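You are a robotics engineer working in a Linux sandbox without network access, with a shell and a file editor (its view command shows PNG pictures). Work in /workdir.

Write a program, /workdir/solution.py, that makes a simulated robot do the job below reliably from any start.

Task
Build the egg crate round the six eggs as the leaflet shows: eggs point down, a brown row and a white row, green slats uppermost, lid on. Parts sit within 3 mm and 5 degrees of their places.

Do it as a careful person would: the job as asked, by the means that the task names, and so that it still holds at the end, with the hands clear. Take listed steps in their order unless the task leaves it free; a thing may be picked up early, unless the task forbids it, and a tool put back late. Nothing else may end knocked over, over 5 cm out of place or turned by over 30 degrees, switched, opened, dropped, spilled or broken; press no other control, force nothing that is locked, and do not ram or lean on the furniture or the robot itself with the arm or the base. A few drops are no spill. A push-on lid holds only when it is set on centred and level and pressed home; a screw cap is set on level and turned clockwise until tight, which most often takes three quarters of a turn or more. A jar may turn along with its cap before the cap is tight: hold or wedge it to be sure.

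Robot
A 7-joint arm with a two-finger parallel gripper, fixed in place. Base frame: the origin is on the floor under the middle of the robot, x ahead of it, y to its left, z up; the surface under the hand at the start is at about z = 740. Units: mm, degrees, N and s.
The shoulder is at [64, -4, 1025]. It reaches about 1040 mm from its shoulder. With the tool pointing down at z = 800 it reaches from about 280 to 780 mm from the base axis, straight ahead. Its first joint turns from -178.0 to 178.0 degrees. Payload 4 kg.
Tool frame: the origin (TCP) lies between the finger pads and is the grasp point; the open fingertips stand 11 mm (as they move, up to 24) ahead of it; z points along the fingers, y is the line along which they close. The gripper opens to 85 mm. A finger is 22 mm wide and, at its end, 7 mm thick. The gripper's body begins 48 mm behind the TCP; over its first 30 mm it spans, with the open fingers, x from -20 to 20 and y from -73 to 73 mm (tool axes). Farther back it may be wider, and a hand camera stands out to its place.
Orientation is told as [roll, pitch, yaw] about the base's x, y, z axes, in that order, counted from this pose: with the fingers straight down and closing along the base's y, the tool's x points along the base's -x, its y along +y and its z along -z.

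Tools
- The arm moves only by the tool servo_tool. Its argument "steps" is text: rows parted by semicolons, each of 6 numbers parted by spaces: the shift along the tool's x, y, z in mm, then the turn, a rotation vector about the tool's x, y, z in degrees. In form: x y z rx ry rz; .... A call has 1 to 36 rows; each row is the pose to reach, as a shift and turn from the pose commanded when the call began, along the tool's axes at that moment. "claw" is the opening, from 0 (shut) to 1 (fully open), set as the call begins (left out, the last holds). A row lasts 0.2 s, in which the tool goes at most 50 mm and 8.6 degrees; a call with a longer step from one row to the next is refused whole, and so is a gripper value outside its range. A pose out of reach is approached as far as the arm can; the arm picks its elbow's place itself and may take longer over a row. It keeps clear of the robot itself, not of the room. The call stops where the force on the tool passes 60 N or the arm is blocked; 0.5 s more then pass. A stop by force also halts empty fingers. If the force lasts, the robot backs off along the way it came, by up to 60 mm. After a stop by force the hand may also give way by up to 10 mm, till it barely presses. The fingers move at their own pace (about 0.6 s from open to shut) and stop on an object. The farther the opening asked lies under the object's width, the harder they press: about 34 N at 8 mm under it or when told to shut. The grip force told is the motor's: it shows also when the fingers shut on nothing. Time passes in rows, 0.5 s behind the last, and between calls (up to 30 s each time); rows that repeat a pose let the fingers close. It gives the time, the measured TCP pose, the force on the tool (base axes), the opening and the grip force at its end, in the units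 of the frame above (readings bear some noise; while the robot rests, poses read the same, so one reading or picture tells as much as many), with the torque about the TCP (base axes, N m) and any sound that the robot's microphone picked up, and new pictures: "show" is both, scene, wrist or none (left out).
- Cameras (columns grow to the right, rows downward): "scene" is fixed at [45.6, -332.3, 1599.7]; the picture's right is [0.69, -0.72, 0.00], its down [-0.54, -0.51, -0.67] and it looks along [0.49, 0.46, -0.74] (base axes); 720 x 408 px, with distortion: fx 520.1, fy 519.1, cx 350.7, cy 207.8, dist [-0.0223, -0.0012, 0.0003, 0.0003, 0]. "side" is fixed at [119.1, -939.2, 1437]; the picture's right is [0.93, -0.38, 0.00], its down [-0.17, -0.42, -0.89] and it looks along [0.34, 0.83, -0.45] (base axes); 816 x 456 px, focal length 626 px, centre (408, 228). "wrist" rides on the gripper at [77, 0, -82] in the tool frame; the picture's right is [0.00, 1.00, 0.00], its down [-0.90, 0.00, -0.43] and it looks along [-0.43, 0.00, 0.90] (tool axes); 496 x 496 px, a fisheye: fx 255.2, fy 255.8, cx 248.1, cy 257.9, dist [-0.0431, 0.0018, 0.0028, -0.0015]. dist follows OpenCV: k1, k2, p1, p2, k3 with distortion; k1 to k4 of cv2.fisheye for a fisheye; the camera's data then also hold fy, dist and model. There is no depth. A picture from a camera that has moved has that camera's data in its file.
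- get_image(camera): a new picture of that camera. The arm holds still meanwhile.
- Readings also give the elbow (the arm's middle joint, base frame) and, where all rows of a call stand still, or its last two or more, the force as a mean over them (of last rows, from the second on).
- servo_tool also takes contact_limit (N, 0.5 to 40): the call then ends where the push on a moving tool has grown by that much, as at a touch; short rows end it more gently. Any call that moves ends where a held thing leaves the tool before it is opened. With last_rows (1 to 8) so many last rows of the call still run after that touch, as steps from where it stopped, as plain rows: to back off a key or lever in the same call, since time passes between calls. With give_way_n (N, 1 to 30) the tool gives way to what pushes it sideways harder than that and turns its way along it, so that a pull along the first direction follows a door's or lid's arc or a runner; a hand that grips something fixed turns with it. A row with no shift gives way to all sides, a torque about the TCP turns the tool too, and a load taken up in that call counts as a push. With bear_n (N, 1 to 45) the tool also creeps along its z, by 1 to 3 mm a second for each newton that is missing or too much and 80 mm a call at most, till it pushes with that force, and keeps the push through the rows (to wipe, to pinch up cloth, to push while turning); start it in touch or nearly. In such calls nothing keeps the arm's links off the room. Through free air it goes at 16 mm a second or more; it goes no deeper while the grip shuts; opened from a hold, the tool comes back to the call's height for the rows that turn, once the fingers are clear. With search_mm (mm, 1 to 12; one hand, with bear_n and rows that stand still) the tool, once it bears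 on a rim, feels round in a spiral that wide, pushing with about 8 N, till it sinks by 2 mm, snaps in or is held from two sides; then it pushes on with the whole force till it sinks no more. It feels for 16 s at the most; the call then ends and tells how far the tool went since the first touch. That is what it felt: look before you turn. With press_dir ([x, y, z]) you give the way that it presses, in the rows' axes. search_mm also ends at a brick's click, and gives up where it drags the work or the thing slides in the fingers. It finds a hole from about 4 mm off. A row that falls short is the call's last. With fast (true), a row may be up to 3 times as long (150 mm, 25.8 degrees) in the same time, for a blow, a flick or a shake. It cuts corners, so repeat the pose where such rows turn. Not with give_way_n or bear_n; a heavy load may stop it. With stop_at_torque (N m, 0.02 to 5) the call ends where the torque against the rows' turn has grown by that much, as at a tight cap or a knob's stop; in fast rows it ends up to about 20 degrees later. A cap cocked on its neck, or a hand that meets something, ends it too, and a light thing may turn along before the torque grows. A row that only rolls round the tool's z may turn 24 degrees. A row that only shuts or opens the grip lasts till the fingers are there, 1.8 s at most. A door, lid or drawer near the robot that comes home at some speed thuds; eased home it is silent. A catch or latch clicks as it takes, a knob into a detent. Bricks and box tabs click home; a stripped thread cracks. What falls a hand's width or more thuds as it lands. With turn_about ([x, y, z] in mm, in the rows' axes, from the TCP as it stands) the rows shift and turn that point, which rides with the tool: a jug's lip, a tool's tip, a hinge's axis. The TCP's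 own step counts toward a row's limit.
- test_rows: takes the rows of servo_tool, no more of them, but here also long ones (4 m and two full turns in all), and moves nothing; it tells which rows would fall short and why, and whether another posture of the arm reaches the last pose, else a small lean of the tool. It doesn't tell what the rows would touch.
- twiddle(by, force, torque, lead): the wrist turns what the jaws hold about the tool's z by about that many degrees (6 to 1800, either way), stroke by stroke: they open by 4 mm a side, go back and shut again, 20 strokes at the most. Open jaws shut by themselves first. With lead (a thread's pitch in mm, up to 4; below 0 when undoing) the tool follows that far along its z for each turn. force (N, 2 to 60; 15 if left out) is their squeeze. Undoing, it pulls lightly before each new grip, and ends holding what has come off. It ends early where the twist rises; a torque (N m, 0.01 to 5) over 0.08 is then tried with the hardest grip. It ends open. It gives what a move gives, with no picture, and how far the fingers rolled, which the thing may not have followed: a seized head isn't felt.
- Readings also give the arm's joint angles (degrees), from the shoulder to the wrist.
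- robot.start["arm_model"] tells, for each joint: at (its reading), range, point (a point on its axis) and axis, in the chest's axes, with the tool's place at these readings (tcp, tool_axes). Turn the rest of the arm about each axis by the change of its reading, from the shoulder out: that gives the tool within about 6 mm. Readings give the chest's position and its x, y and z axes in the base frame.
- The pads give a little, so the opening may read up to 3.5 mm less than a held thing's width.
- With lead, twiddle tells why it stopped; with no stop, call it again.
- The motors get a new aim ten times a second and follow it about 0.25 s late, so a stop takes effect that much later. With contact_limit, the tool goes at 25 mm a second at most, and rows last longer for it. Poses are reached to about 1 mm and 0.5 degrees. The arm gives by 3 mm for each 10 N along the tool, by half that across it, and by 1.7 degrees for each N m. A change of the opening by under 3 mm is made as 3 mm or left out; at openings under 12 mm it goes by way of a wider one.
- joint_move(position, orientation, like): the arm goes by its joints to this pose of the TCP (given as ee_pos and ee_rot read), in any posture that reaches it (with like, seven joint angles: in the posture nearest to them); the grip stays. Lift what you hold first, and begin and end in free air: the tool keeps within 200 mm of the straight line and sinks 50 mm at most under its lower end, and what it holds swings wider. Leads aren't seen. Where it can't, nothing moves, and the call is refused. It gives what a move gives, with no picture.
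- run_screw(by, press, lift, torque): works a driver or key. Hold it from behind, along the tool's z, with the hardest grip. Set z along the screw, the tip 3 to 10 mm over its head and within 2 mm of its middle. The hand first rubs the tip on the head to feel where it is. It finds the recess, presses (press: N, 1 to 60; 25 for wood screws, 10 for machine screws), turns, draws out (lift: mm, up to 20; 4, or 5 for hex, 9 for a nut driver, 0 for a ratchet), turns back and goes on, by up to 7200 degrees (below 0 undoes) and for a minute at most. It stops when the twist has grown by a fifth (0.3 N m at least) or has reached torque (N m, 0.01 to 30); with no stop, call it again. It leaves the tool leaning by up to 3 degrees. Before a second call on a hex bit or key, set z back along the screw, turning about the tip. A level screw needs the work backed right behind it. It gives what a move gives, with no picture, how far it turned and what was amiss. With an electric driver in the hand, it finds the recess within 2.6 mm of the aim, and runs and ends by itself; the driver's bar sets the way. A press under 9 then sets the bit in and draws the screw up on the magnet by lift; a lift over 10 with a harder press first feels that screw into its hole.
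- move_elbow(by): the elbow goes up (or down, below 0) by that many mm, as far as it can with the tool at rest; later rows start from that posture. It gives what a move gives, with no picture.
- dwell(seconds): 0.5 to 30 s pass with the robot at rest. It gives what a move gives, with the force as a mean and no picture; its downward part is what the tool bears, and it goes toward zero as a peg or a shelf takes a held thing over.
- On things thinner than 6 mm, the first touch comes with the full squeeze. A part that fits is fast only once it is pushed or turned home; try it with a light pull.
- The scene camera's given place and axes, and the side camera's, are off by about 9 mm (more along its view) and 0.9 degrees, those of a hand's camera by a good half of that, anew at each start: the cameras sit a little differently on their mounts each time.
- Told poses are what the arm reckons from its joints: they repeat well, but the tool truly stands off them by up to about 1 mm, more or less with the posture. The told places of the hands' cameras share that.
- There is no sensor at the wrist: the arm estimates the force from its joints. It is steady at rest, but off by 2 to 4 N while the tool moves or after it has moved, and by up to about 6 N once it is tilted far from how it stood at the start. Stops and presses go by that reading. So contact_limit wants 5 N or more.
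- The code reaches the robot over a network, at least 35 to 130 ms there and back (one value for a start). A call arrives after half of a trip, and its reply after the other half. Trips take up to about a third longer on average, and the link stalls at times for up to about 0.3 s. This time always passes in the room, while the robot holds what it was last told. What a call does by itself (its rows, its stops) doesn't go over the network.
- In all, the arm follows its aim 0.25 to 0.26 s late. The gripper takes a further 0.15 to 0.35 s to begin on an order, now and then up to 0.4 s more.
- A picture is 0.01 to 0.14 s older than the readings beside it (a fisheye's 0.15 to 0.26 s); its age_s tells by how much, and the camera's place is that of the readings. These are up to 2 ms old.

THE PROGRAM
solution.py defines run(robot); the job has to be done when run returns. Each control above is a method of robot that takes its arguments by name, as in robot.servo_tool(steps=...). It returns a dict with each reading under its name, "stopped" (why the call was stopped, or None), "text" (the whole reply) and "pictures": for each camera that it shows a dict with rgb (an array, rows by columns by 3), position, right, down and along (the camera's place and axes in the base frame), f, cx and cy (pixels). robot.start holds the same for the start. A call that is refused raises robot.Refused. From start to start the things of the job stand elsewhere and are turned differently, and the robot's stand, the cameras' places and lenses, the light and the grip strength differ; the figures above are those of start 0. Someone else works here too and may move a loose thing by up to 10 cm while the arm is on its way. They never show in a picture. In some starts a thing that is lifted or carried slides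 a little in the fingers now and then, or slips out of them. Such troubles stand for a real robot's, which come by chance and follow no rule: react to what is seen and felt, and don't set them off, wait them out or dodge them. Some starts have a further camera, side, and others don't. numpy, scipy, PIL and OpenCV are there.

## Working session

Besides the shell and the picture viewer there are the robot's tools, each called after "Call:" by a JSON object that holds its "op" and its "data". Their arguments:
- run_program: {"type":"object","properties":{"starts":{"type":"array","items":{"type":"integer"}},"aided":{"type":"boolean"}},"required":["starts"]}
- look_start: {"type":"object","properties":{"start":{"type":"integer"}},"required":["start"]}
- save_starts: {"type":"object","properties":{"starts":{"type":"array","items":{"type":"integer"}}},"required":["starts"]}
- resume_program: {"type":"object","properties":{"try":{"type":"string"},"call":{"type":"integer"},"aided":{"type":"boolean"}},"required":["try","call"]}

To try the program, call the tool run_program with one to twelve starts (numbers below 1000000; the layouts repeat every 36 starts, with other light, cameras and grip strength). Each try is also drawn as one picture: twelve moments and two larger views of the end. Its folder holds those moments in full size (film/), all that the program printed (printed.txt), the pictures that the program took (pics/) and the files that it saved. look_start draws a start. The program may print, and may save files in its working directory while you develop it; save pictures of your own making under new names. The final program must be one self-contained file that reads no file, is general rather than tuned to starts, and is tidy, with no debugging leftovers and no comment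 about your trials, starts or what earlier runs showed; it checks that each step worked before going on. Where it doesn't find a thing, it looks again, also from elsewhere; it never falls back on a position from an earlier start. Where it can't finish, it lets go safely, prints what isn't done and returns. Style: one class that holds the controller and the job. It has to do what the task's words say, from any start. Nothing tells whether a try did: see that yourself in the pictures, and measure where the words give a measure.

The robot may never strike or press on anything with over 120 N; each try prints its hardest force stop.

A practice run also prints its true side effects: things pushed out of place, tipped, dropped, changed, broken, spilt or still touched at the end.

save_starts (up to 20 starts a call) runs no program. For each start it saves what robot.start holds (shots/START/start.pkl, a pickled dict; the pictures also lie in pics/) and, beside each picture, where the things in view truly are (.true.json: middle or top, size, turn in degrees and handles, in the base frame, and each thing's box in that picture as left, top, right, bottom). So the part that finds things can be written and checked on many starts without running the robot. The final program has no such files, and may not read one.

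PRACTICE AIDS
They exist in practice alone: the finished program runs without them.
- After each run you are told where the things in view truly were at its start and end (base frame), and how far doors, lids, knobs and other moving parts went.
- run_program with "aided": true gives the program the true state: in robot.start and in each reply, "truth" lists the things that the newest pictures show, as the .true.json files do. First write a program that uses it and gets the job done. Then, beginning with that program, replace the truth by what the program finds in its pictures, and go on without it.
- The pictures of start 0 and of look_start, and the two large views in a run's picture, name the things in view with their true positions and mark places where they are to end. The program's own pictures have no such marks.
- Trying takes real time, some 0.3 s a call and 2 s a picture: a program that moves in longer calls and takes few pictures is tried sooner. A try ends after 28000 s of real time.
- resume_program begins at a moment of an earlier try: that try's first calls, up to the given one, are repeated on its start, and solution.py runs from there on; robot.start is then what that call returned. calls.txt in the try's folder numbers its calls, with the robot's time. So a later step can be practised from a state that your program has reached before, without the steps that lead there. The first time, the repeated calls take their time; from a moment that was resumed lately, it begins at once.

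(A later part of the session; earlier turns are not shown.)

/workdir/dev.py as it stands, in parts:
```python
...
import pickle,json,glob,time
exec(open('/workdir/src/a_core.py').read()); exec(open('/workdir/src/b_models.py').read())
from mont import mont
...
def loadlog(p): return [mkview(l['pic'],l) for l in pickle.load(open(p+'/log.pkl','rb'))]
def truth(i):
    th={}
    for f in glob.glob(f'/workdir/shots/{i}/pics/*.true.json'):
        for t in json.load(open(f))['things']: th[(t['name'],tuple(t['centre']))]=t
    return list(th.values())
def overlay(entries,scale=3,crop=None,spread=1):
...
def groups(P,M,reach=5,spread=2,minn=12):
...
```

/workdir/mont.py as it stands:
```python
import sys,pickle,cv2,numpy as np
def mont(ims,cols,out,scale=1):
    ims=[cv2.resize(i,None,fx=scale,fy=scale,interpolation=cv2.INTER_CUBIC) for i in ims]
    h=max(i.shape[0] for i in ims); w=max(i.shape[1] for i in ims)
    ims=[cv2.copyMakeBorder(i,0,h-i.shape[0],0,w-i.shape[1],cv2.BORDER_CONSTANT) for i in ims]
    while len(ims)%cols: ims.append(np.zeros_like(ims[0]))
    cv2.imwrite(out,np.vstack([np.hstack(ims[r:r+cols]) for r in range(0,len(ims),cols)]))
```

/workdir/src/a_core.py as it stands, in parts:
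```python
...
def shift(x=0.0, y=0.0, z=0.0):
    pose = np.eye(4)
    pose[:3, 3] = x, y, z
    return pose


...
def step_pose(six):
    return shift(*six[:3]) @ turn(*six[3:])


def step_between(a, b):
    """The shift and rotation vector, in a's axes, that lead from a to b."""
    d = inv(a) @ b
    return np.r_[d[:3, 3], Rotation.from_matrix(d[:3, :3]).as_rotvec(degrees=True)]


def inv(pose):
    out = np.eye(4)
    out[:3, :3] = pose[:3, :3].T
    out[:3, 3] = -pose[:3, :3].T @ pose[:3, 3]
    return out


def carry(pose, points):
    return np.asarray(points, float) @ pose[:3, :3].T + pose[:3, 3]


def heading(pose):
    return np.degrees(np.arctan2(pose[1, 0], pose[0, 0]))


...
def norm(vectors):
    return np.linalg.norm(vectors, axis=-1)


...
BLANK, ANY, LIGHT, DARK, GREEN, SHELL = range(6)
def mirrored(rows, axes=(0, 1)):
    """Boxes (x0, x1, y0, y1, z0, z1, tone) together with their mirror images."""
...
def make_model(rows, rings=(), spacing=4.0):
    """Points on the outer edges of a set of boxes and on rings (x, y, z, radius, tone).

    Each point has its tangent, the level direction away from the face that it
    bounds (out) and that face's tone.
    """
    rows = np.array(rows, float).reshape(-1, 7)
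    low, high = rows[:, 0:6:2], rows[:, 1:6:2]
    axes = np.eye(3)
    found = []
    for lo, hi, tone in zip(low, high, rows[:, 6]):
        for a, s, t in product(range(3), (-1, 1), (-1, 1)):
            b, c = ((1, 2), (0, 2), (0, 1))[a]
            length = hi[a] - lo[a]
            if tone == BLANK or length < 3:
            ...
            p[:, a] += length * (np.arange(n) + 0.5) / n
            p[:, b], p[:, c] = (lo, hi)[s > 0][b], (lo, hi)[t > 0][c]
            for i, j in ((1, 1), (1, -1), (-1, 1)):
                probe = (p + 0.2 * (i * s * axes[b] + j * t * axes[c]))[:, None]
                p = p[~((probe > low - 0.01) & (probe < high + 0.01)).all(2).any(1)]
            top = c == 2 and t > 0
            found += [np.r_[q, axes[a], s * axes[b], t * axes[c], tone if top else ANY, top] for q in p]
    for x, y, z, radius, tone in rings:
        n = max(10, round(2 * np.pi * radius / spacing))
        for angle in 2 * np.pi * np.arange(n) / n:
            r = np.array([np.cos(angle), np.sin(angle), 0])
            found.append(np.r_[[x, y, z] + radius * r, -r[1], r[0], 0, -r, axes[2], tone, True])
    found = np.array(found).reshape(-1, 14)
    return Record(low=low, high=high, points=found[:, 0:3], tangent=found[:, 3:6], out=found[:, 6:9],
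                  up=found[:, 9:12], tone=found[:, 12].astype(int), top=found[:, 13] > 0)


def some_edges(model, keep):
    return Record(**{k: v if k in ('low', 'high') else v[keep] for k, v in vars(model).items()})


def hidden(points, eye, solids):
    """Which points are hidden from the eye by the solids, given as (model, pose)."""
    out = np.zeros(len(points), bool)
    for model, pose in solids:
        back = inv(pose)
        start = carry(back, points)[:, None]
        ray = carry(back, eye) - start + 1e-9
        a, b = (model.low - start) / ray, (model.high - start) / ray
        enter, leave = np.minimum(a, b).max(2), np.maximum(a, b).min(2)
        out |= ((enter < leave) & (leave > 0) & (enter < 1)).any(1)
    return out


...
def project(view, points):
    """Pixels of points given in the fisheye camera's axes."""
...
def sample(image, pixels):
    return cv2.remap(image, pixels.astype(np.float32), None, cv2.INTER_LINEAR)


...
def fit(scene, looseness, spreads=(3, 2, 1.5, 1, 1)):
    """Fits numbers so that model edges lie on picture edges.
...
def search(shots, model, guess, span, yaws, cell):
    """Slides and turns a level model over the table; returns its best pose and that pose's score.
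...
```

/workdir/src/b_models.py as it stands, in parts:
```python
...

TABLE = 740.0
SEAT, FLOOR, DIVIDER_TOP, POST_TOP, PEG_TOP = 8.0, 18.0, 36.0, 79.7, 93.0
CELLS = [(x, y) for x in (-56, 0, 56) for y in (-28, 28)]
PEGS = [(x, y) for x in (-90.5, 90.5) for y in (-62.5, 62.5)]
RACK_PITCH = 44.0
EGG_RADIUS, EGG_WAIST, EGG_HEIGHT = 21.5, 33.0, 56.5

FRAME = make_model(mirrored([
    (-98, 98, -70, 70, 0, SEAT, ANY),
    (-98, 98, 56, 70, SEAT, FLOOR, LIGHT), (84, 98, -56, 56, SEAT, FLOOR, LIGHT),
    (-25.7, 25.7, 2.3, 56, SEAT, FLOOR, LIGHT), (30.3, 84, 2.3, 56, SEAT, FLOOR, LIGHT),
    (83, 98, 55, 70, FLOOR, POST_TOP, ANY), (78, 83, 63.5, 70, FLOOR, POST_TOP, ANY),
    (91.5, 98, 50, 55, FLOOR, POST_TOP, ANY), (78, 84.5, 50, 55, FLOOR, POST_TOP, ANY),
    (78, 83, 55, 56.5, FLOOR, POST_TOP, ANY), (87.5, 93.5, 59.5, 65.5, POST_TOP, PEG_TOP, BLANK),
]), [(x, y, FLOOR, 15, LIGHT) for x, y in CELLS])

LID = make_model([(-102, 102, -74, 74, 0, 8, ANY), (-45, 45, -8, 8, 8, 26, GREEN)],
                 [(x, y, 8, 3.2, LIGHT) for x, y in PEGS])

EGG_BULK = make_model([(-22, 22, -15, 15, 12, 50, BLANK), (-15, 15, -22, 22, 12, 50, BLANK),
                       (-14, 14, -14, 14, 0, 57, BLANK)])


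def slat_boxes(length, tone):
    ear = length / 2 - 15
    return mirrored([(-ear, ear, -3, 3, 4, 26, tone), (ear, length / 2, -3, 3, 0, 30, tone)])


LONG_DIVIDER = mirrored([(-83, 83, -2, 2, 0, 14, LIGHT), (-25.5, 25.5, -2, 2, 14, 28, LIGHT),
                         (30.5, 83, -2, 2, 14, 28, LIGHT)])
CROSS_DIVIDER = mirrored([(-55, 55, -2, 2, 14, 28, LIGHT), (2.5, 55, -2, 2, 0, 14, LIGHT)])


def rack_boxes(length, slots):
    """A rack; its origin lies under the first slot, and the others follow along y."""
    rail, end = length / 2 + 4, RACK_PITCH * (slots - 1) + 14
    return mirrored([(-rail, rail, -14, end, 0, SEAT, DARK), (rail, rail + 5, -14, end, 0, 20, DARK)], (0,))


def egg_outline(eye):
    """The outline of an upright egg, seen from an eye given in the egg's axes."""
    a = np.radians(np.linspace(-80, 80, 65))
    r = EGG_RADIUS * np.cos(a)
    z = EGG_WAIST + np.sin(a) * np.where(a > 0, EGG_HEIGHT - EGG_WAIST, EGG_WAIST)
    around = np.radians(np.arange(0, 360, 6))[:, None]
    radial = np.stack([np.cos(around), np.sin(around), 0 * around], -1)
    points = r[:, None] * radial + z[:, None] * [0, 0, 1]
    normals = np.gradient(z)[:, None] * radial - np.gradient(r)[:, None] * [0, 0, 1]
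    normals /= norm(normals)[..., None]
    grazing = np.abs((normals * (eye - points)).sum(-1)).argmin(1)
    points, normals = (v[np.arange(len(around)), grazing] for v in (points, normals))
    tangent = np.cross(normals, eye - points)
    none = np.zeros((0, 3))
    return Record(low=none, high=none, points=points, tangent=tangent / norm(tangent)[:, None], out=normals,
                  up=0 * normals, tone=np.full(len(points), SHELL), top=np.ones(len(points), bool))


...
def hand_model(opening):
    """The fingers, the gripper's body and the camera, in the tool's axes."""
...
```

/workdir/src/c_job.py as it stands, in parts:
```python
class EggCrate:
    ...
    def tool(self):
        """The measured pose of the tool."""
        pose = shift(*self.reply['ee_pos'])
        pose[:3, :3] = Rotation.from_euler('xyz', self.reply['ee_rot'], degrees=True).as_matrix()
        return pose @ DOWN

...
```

View /workdir/v/m.png

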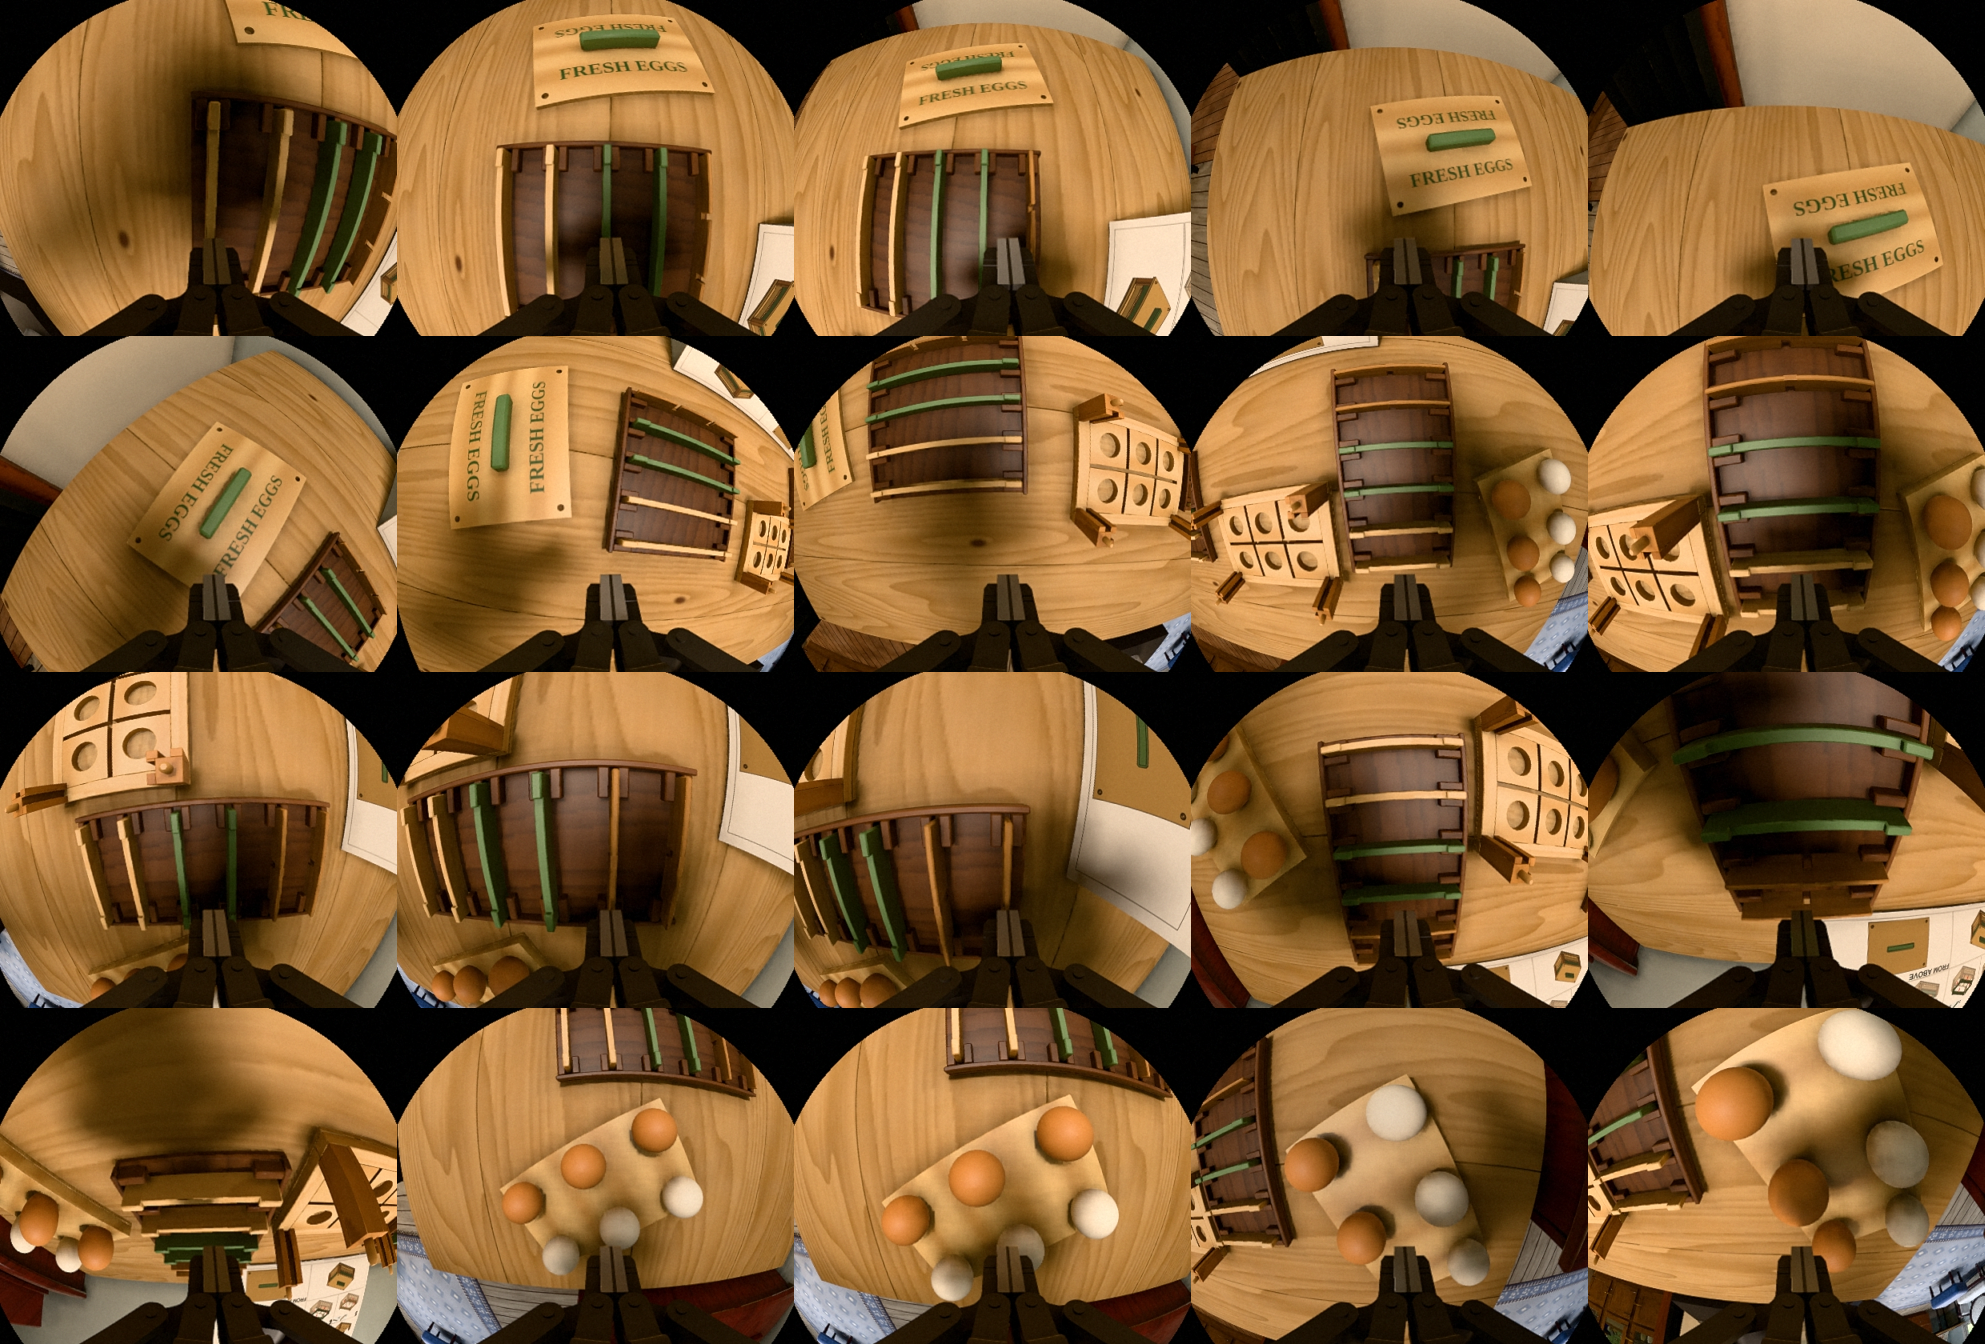

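```bash
cd /workdir && cat t8.py | head -40; cat > t10.py <<'EOF'
from dev import *
V=loadlog('runs/005_start0')
v0=V[0]; told=inv(v0.tool)@v0.told
print(step_between(np.eye(4),told))
EOF
python3 t10.py
```

```text
from dev import *
from cam import Cam
d=pickle.load(open('shots/0/start.pkl','rb'))
A,B=Cam(d['pictures']['side']),Cam(d['pictures']['scene'])
def tri(obs):
    M=np.zeros((3,3)); b=np.zeros(3)
    for c,uv in obs:
        r=c.ray(uv); P=np.eye(3)-np.outer(r,r); M+=P; b+=P@c.c
    return np.linalg.solve(M,b)
tr=tri([(A,(605,140)),(B,(510,62))]); br=tri([(A,(533,262)),(B,(450,185))]); tl=tri([(A,(505,92)),(B,(363,-3))])
print(tr,br,tl,norm(tr-br),np.degrees(np.arccos((tr-br)[2]/norm(tr-br))),norm(tr-tl))
ims=[]
for s in range(1,7):
    V=loadlog(f'runs/007_start{s}'); v=V[1]
    g=np.stack(np.meshgrid(np.arange(550,1000,1.5),np.arange(-100,700,1.5),[742.],indexing='ij'),-1)[:,:,0]
    im=sample(v.rgb,project(v,carry(inv(v.told),g)))[::-1,::-1,::-1].copy()
    for x in (600,700,800,900): cv2.line(im,(0,int((1000-x)/1.5)),(16,int((1000-x)/1.5)),(255,255,255))
    ims.append(im)
mont(ims,3,'v/a.png')
[ 76.8   -0.23 -82.7  -19.92 -20.03  88.46]
```

```bash
cd /workdir && python3 - <<'EOF'
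import re
s=open('src/a_core.py').read()
s=s.replace("n = max(10, round(2 * np.pi * radius / spacing))","n = max(10, round(2 * np.pi * abs(radius) / spacing))")
s=s.replace('''    """Points on the outer edges of a set of boxes and on rings (x, y, z, radius, tone).

    Each point has its tangent, the level direction away from the face that it
    bounds (out) and that face's tone.
    """''','''    """Points on the outer edges of a set of boxes and on rings (x, y, z, radius, tone).

    Each point has its tangent, the level direction away from the face that it
    bounds (out) and that face's tone. A ring bounds a hole, or with a negative
    radius a disc.
    """''')
s=s.replace('''def hidden(points, eye, solids):''','''def unsigned(model):
    """The model for a background that may be lighter or darker."""
    return Record(**{**vars(model), 'tone': np.full_like(model.tone, ANY)})


def joined(members):
    """One model made of several (model, pose), which are turned by right angles only."""
    moved = []
    for model, pose in members:
        corners = carry(pose, model.low), carry(pose, model.high)
        axes = {name: getattr(model, name) @ pose[:3, :3].T for name in ('tangent', 'out', 'up')}
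        moved.append({**vars(model), **axes, 'points': carry(pose, model.points),
                      'low': np.minimum(*corners), 'high': np.maximum(*corners)})
    return Record(**{name: np.concatenate([m[name] for m in moved]) for name in moved[0]})


def hidden(points, eye, solids):''')
open('src/a_core.py','w').write(s)
s=open('src/b_models.py').read()
a=s.index('TABLE = 740.0'); b=s.index('def egg_outline')
s=s[:a]+'''TABLE = 740.0
GROOVE, FLOOR, DIVIDER_TOP, POST_TOP, PEG_TOP = 6.0, 18.0, 34.0, 79.7, 93.0
CELLS = [(x, y) for y in (-28, 28) for x in (-56, 0, 56)]
PEGS = [(x, y) for x in (-90.5, 90.5) for y in (-62.5, 62.5)]
NESTS = [(x, y) for x in (-76, 0, 76) for y in (-38, 38)]
RACK_FLOOR, RACK_PITCH = 8.0, 44.0
EGG_FOOT, EGG_RADIUS, EGG_WAIST, EGG_HEIGHT = 8.0, 21.5, 33.0, 56.5
SLAT_HEIGHT, HANDLE_TOP = 30.0, 26.0

FRAME = make_model(mirrored([
    (-98, 98, -70, 70, 0, GROOVE, ANY),
    (-98, 98, 56, 70, GROOVE, FLOOR, LIGHT), (84, 98, -56, 56, GROOVE, FLOOR, LIGHT),
    (-25.7, 25.7, 2.3, 56, GROOVE, FLOOR, LIGHT), (30.3, 84, 2.3, 56, GROOVE, FLOOR, LIGHT),
    (83, 98, 55, 70, FLOOR, POST_TOP, ANY), (78, 83, 63.5, 70, FLOOR, POST_TOP, ANY),
    (91.5, 98, 50, 55, FLOOR, POST_TOP, ANY), (78, 84.5, 50, 55, FLOOR, POST_TOP, ANY),
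    (78, 83, 55, 56.5, FLOOR, POST_TOP, ANY), (87.5, 93.5, 59.5, 65.5, POST_TOP, PEG_TOP, BLANK),
]), [(x, y, FLOOR, 15, LIGHT) for x, y in CELLS])

LID = make_model([(-102, 102, -74, 74, 0, 8, ANY), (-45, 45, -8, 8, 8, HANDLE_TOP, GREEN)],
                 [(x, y, 8, 3.2, LIGHT) for x, y in PEGS])

TRAY = make_model([(-104, 104, -66, 66, 0, 18, ANY)], [(x, y, 18, 15, LIGHT) for x, y in NESTS])

EGG = make_model([(-22, 22, -12, 12, 14, 48, BLANK), (-12, 12, -22, 22, 14, 48, BLANK),
                  (-18, 18, -18, 18, 10, 50, BLANK), (-11, 11, -11, 11, 0, 57, BLANK)],
                 [(0, 0, EGG_WAIST, -EGG_RADIUS, SHELL)])

LONG_DIVIDER = make_model(mirrored([(-83, 83, -2, 2, 0, 14, LIGHT), (-25.5, 25.5, -2, 2, 14, 28, LIGHT),
                                    (30.5, 83, -2, 2, 14, 28, LIGHT)]), spacing=2)

CROSS_DIVIDER = make_model(mirrored([(-55, 55, -2, 2, 14, 28, LIGHT), (2.5, 55, -2, 2, 0, 14, LIGHT)]), spacing=2)


def slat_model(length, tone):
    ear = length / 2 - 15
    return make_model(mirrored([(-ear, ear, -3, 3, 4, 26, tone), (ear, length / 2, -3, 3, 0, SLAT_HEIGHT, tone)]),
                      spacing=2)


def rack_model(length, slots):
    """A rack; its origin lies under the first slot, and the others follow along y."""
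    half, end = length / 2, RACK_PITCH * (slots - 1) + 14
    return make_model(mirrored([(-half, half, -14, end, 0, RACK_FLOOR, DARK), (half, half + 3, -14, end, 0, 20, BLANK),
                                (half + 2, half + 8.3, -14, end, 0, 20.4, DARK)], (0,)))


'''+s[b:]
s=s.replace("(half, half + 3, -14, end, 0, 20, BLANK)","(half, half + 2, -14, end, 0, 21, BLANK)")
open('src/b_models.py','w').write(s)
EOF
cat > t10.py <<'EOF'
from dev import *
V=loadlog('runs/005_start0')
told=inv(V[0].tool)@V[0].told; told[:3,3]=[77,0,-82]
mount=told@step_pose(np.load('m0.npy'))
print([ (s,[t['turn'] for t in truth(s) if t['name']=='brown egg'][:1]) for s in range(24)] if 'turn' in truth(0)[0] else truth(0)[0])
full=joined([(TRAY,np.eye(4))]+[(EGG,shift(x,y,EGG_FOOT)) for x,y in NESTS])
P=[];ims=[]
for v in V[46:50]:
    hand=hand_model(0); cam=v.tool@mount
    t=time.time(); pose,score=search([(v,cam,[(hand,v.tool)])],full,shift(620,-160,740),170,np.arange(-90,90,2.),3.0)
    print(pose[:3,3],heading(pose),score,time.time()-t)
    E=[];ent=[]
    for x,y in NESTS:
        T=inv(cam)@pose@shift(x,y,EGG_FOOT); M=egg_outline(inv(T)[:3,3]); sol=[(hand,inv(mount))]
        r=fit(lambda q:[(v,M,T@step_pose(q),sol)],[4,4,0.3,.01,.01,.01],(5,3,2,1.5,1,1))
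        T=T@step_pose(r.numbers); E.append((cam@T)[:3,3]); ent.append((v,M,T,sol))
        c=sample(v.image,project(v,carry(T,[[0,0,45]]))[None])[0,0]
        print('   ',E[-1],r.numbers[:3],'%.2f'%r.shares[0],r.counts,c,c[2]/c[0])
    sol=[(hand,inv(mount))]+[(EGG,e[2]) for e in ent]
    r=fit(lambda q:[(v,TRAY,inv(cam)@pose@step_pose(q),sol)],[4,4,0.3,.1,.1,2],(5,3,2,1.5,1,1)); print(r.numbers,r.shares,r.counts)
    P.append((v,inv(cam)@pose@step_pose(r.numbers),sol))
    ims.append(overlay(ent+[(v,TRAY,P[-1][1],sol)],2.5))
groups(P,TRAY,7,4)
print([t['centre'] for t in truth(0) if t['name'].endswith('egg')])
mont(ims,2,'v/m.png')
EOF
python3 t10.py
```

```text
{'name': 'egg crate frame', 'centre': [651.0, 237.0, 786.0], 'size': [196.0, 140.0, 93.0], 'yaw': -87.0, 'tilt': 0, 'foot_top_z': [740.0, 833.0], 'box': [294, 129, 402, 227]}
[ 587. -148.  740.] 28.0 0.26252508 0.48946142196655273
    [ 538.96 -220.55  748.02] [-0.48 -3.51  0.02] 0.70 [60] [171.94 152.04 123.74] 0.7196888
    [ 501.24 -153.87  748.01] [-2.47 -2.92  0.01] 0.98 [60] [227.13 148.41  89.31] 0.39322546
    [ 606.03 -182.69  748.02] [ 0.52 -1.56  0.02] 0.94 [43] [154.66 132.93 104.29] 0.67432433
    [ 568.18 -116.24  748.01] [-1.7  -1.13  0.01] 1.00 [60] [231.77 152.15  91.43] 0.39448574
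    [ 672.56 -145.29  748.01] [0.82 0.23 0.01] 0.80 [60] [247.25 222.62 192.74] 0.77954996
    [634.58 -78.8  748.  ] [-1.51  0.76  0.  ] 0.95 [60] [232.52 153.44  94.53] 0.4065641
[-0.44 -2.91  0.07 -0.01  0.    1.37] [np.float64(0.9377518685052654)] [143]
[ 587. -151.  740.] 28.0 0.21635053 0.44931674003601074
    [ 539.01 -220.21  748.01] [ 1.14 -0.58  0.01] 0.60 [32] [204.85 179.64 148.38] 0.7243312
    [ 501.51 -154.12  748.01] [-0.95 -0.62  0.01] 0.81 [60] [240.6  156.63  95.43] 0.3966074
    [ 606.25 -183.03  748.  ] [1.96 0.68 0.  ] 0.71 [31] [32.7  18.61  1.77] 0.05416439
    [ 568.43 -116.52  748.05] [-0.21  1.17  0.05] 1.00 [60] [239.33 156.88  94.23] 0.39374563
    [ 672.6  -145.64  748.02] [2.09 2.54 0.02] 0.75 [60] [254.17 235.93 202.23] 0.7956449
    [634.93 -79.17 748.01] [0.04 2.92 0.01] 0.91 [60] [249.63 164.66 100.43] 0.40232927
[ 0.79 -0.7   0.09 -0.02  0.01  1.27] [np.float64(0.93710770068158)] [140]
[ 587. -148.  740.] 28.0 0.20700048 0.4324984550476074
    [ 539.58 -220.03  748.01] [ 0.32 -3.34  0.01] 0.73 [43] [132.65 115.56  92.54] 0.6975984
    [ 502.06 -150.13  748.  ] [0. 0. 0.] 0.00 [0] [27.54 16.46  1.81] 0.06558855
    [ 606.31 -183.06  748.06] [ 0.59 -2.02  0.06] 0.82 [60] [163.79 146.33 118.28] 0.7221322
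    [ 568.31 -116.4   747.99] [-1.67 -1.33 -0.01] 0.71 [53] [199.76 130.31  76.54] 0.383141
    [ 672.48 -145.53  747.97] [ 0.63  0.05 -0.03] 0.80 [60] [227.6  205.04 176.88] 0.7771694
    [634.76 -78.16 747.96] [-1.04  1.24 -0.04] 0.80 [60] [204.93 134.63  81.22] 0.39632106
[-0.4   0.33  0.01 -0.    0.    1.29] [np.float64(0.7274691877828445)] [64]
[ 587. -151.  740.] 28.0 0.19928543 0.42890119552612305
    [ 538.79 -220.48  747.94] [ 0.81 -0.71 -0.06] 0.85 [60] [157.07 138.13 111.02] 0.7068252
    [ 501.83 -153.94  747.98] [-0.58 -0.61 -0.02] 0.87 [42] [190.15 118.95  60.82] 0.31984258
    [ 605.9  -183.03  748.16] [1.65 0.84 0.16] 0.92 [60] [116.86 101.42  72.98] 0.62448746
    [ 568.57 -116.51  747.95] [-0.08  1.1  -0.05] 0.91 [60] [94.97 51.92  3.65] 0.038385972
    [ 672.33 -145.64  748.02] [1.86 2.68 0.02] 0.76 [38] [254.79 229.11 194.05] 0.76158535
    [634.93 -79.16 747.96] [ 0.05  2.93 -0.04] 0.73 [60] [235.55 155.34  93.95] 0.3988647
[ 0.99 -0.99 -0.06 -0.   -0.01  1.33] [np.float64(0.7040137700608065)] [58]
   ('x', 66.0, 0.0) 104 out -0.10 up -0.11 mad 0.09
   ('x', 66.0, 18.0) 174 out 0.01 up -5.88 mad 0.18
   ('y', 104.0, 18.0) 91 out -0.03 up 0.23 mad 0.08
   ('z', 104.0, 66.0) 16 out -0.02 up -0.01 mad 0.11
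[[502.0, -154.0, 776.0], [568.0, -117.0, 776.0], [635.0, -80.0, 776.0], [540.0, -221.0, 776.0]]
```

View /workdir/v/m.png

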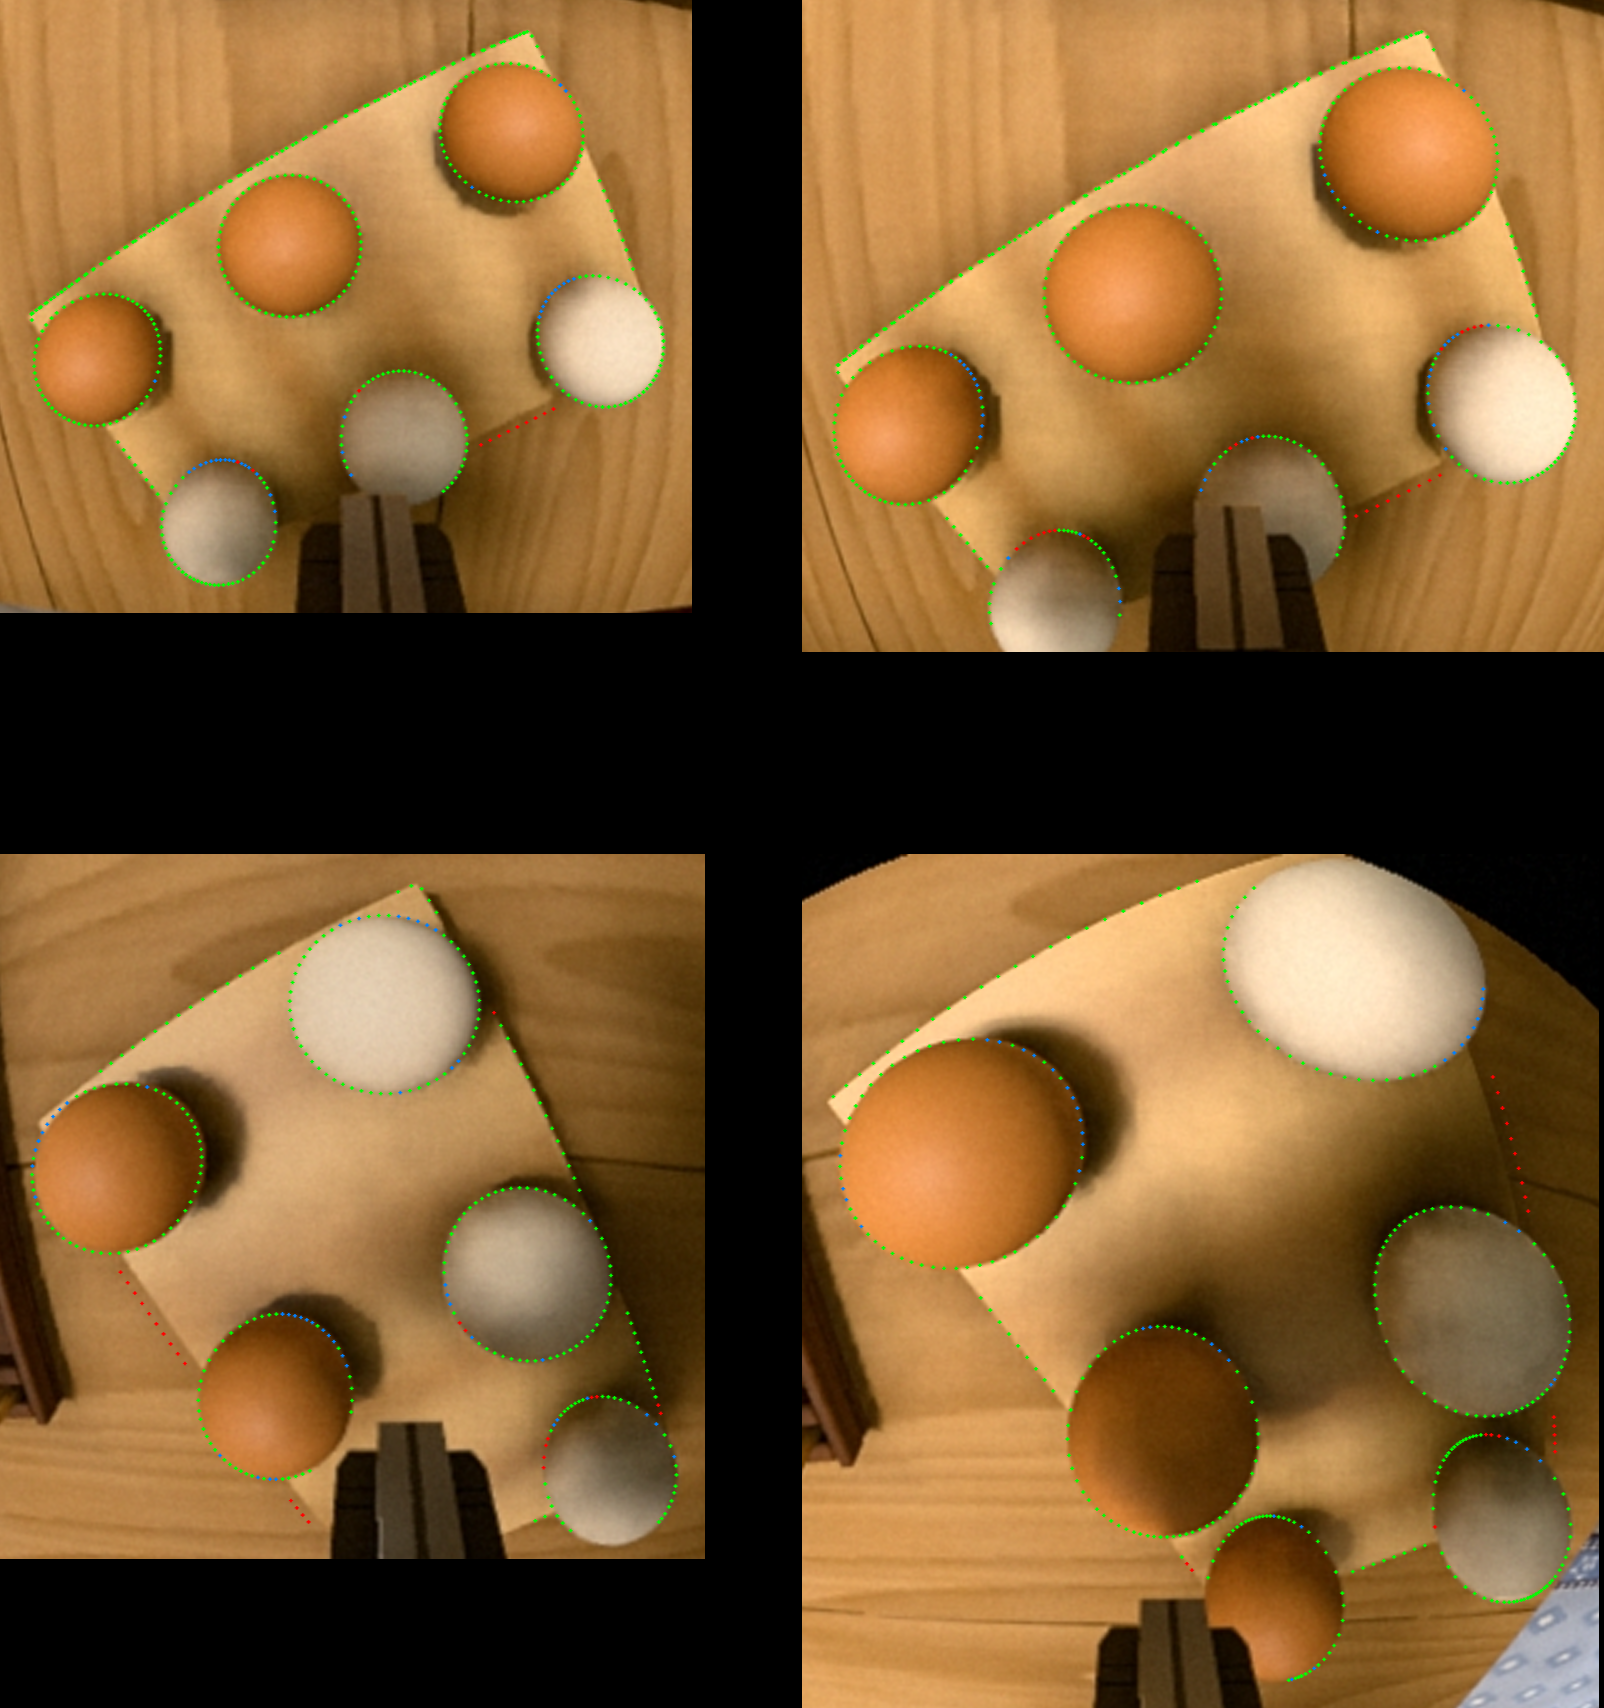

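```bash
cd /workdir && sed -i 's/TRAY = make_model(\[(-104, 104, -66, 66, 0, 18, ANY)\], \[(x, y, 18, 15, LIGHT) for x, y in NESTS\])/TRAY = make_model([(-104, 104, -66, 66, 0, 12, ANY)])/' src/b_models.py && cat > t11.py <<'EOF'
from dev import *
import sys
cell=float(sys.argv[1])
def rack(length,divs):
    P=[slat_model(length,LIGHT)]*2+[slat_model(length,GREEN)]*2+divs
    return joined([(rack_model(length,len(P)),np.eye(4))]+[(p,shift(0,44*i,8)) for i,p in enumerate(P)])
M={'frame':(FRAME,90),'long':(rack(165,[LONG_DIVIDER]),180),'short':(rack(109,[CROSS_DIVIDER]*2),180),
   'tray':(joined([(TRAY,np.eye(4))]+[(EGG,shift(x,y,EGG_FOOT)) for x,y in NESTS]),90),'lid':(LID,90)}
for s in range(1,7):
    V=loadlog(f'runs/007_start{s}'); T=truth(s)
    print(s,[(t['centre'][:2],t['yaw']) for t in T if t['name'] in('egg crate frame',)],[t['centre'][:2] for t in T if t['name']=='long slat'][:4:3],[t['centre'][:2] for t in T if t['name']=='short slat'][:4:3],[t['centre'][:2] for t in T if 'brown' in t['name']][:3])
    known=[]
    for k,(m,sw) in M.items():
        shots=[(v,v.told,[(hand_model(0),v.tool)]+known) for v in V]
        top=np.flatnonzero(m.top); keep=np.zeros(len(m.top),bool); keep[top[::max(1,len(top)//300)]]=True
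        mm=some_edges(m,keep); step=np.degrees(1.5*cell/norm(mm.points[:,:2]).max())
        t=time.time(); pose,score=search(shots,mm,shift(620,280,740),560,np.arange(-sw,sw,step),cell)
        print('   ',k,pose[:2,3],round(heading(pose)),'%.2f'%score,'%.1fs'%(time.time()-t),keep.sum())
        known.append((m,pose))
EOF
python3 t11.py 4
```

```text
1 [([610.0, 238.0], -96.0)] [[575.0, 456.0], [706.0, 472.0]] [[505.0, 52.0], [636.0, 35.0]] [[611.0, -119.0], [687.0, -113.0], [762.0, -107.0]]
    frame [608. 240.] 86 0.25 1.8s 588
    long [576. 456.] -83 0.41 7.5s 364
    short [504.  52.] -96 0.36 7.6s 304
    tray [ 688. -148.] 6 0.38 2.1s 374
    lid [572. 696.] 17 0.41 2.4s 268
2 [([652.0, 232.0], -98.0)] [[519.0, 455.0], [650.0, 467.0]] [[540.0, 45.0], [672.0, 45.0]] [[675.0, -69.0], [748.0, -92.0], [820.0, -115.0]]
    frame [652. 232.] 83 0.41 1.8s 588
    long [516. 460.] -86 0.47 8.0s 364
    short [536.  40.] -90 0.46 8.2s 304
    tray [ 736. -128.] -17 0.41 1.9s 374
    lid [704. 700.] 15 0.47 2.5s 268
3 [([655.0, 249.0], -115.0)] [[478.0, 475.0], [610.0, 478.0]] [[508.0, 43.0], [640.0, 38.0]] [[642.0, -107.0], [717.0, -95.0], [792.0, -83.0]]
    frame [648. 248.] 66 0.18 1.8s 588
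    long [648. 480.] 90 0.34 7.6s 364
    short [720.  52.] 90 0.31 7.5s 304
    tray [ 716. -128.] 9 0.37 2.0s 374
    lid [584. 472.] -90 0.27 2.6s 268
4 [([639.0, 242.0], -90.0)] [[486.0, 478.0], [617.0, 468.0]] [[562.0, 24.0], [694.0, 27.0]] [[508.0, -141.0], [581.0, -120.0], [654.0, -99.0]]
    frame [636. 240.] -90 0.38 1.7s 588
    long [484. 472.] -94 0.46 7.9s 364
    short [560.  16.] -89 0.43 8.3s 304
    tray [ 592. -160.] 17 0.51 2.2s 374
    lid [600. 692.] -7 0.36 2.5s 268
5 [([606.0, 230.0], -97.0)] [[490.0, 474.0], [622.0, 477.0]] [[540.0, 45.0], [672.0, 45.0]] [[452.0, -68.0], [525.0, -88.0], [598.0, -107.0]]
    frame [608. 228.] 83 0.30 1.7s 588
    long [492. 476.] -89 0.46 8.0s 364
    short [540.  32.] -89 0.40 8.2s 304
    tray [ 516. -128.] -14 0.48 2.0s 374
    lid [688.  44.] 1 0.26 2.5s 268
6 [([665.0, 231.0], -99.0)] [[434.0, 455.0], [565.0, 466.0]] [[500.0, 22.0], [632.0, 32.0]] [[555.0, -137.0], [630.0, -125.0], [705.0, -112.0]]
    frame [664. 232.] 80 0.40 1.8s 588
    long [432. 464.] -86 0.43 8.2s 364
    short [500.  24.] -85 0.45 7.9s 304
    tray [ 636. -160.] 9 0.43 2.3s 374
    lid [632. 700.] -5 0.47 2.8s 268
```

```bash
cd /workdir && python3 - <<'EOF'
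from dev import *
ims=[]
for s in (0,5,2,9):
    d=pickle.load(open(f'shots/{s}/start.pkl','rb'))
    for c in ('side','scene'):
        if c in d['pictures']: ims.append(np.ascontiguousarray(d['pictures'][c]['rgb'][...,::-1])); break
mont(ims,2,'v/m.png')
for s in range(24):
    E=[t for t in truth(s) if t['name'].endswith('egg')]
    print(s,E[0]['yaw'],min(t['centre'][1] for t in E),end='; ')
EOF
```

```text
0 -61.0 -221.0; 1 -85.0 -195.0; 2 -108.0 -141.0; 3 -81.0 -182.0; 4 -74.0 -214.0; 5 -105.0 -141.0; 6 -81.0 -212.0; 7 -88.0 -144.0; 8 -88.0 -186.0; 9 -61.0 -213.0; 10 -96.0 -186.0; 11 -68.0 -197.0; 12 -92.0 -191.0; 13 -110.0 -156.0; 14 -127.0 -177.0; 15 -78.0 -175.0; 16 -78.0 -210.0; 17 -109.0 -141.0; 18 -81.0 -178.0; 19 -119.0 -158.0; 20 -109.0 -147.0; 21 -96.0 -143.0; 22 -84.0 -211.0; 23 -54.0 -237.0; 
```

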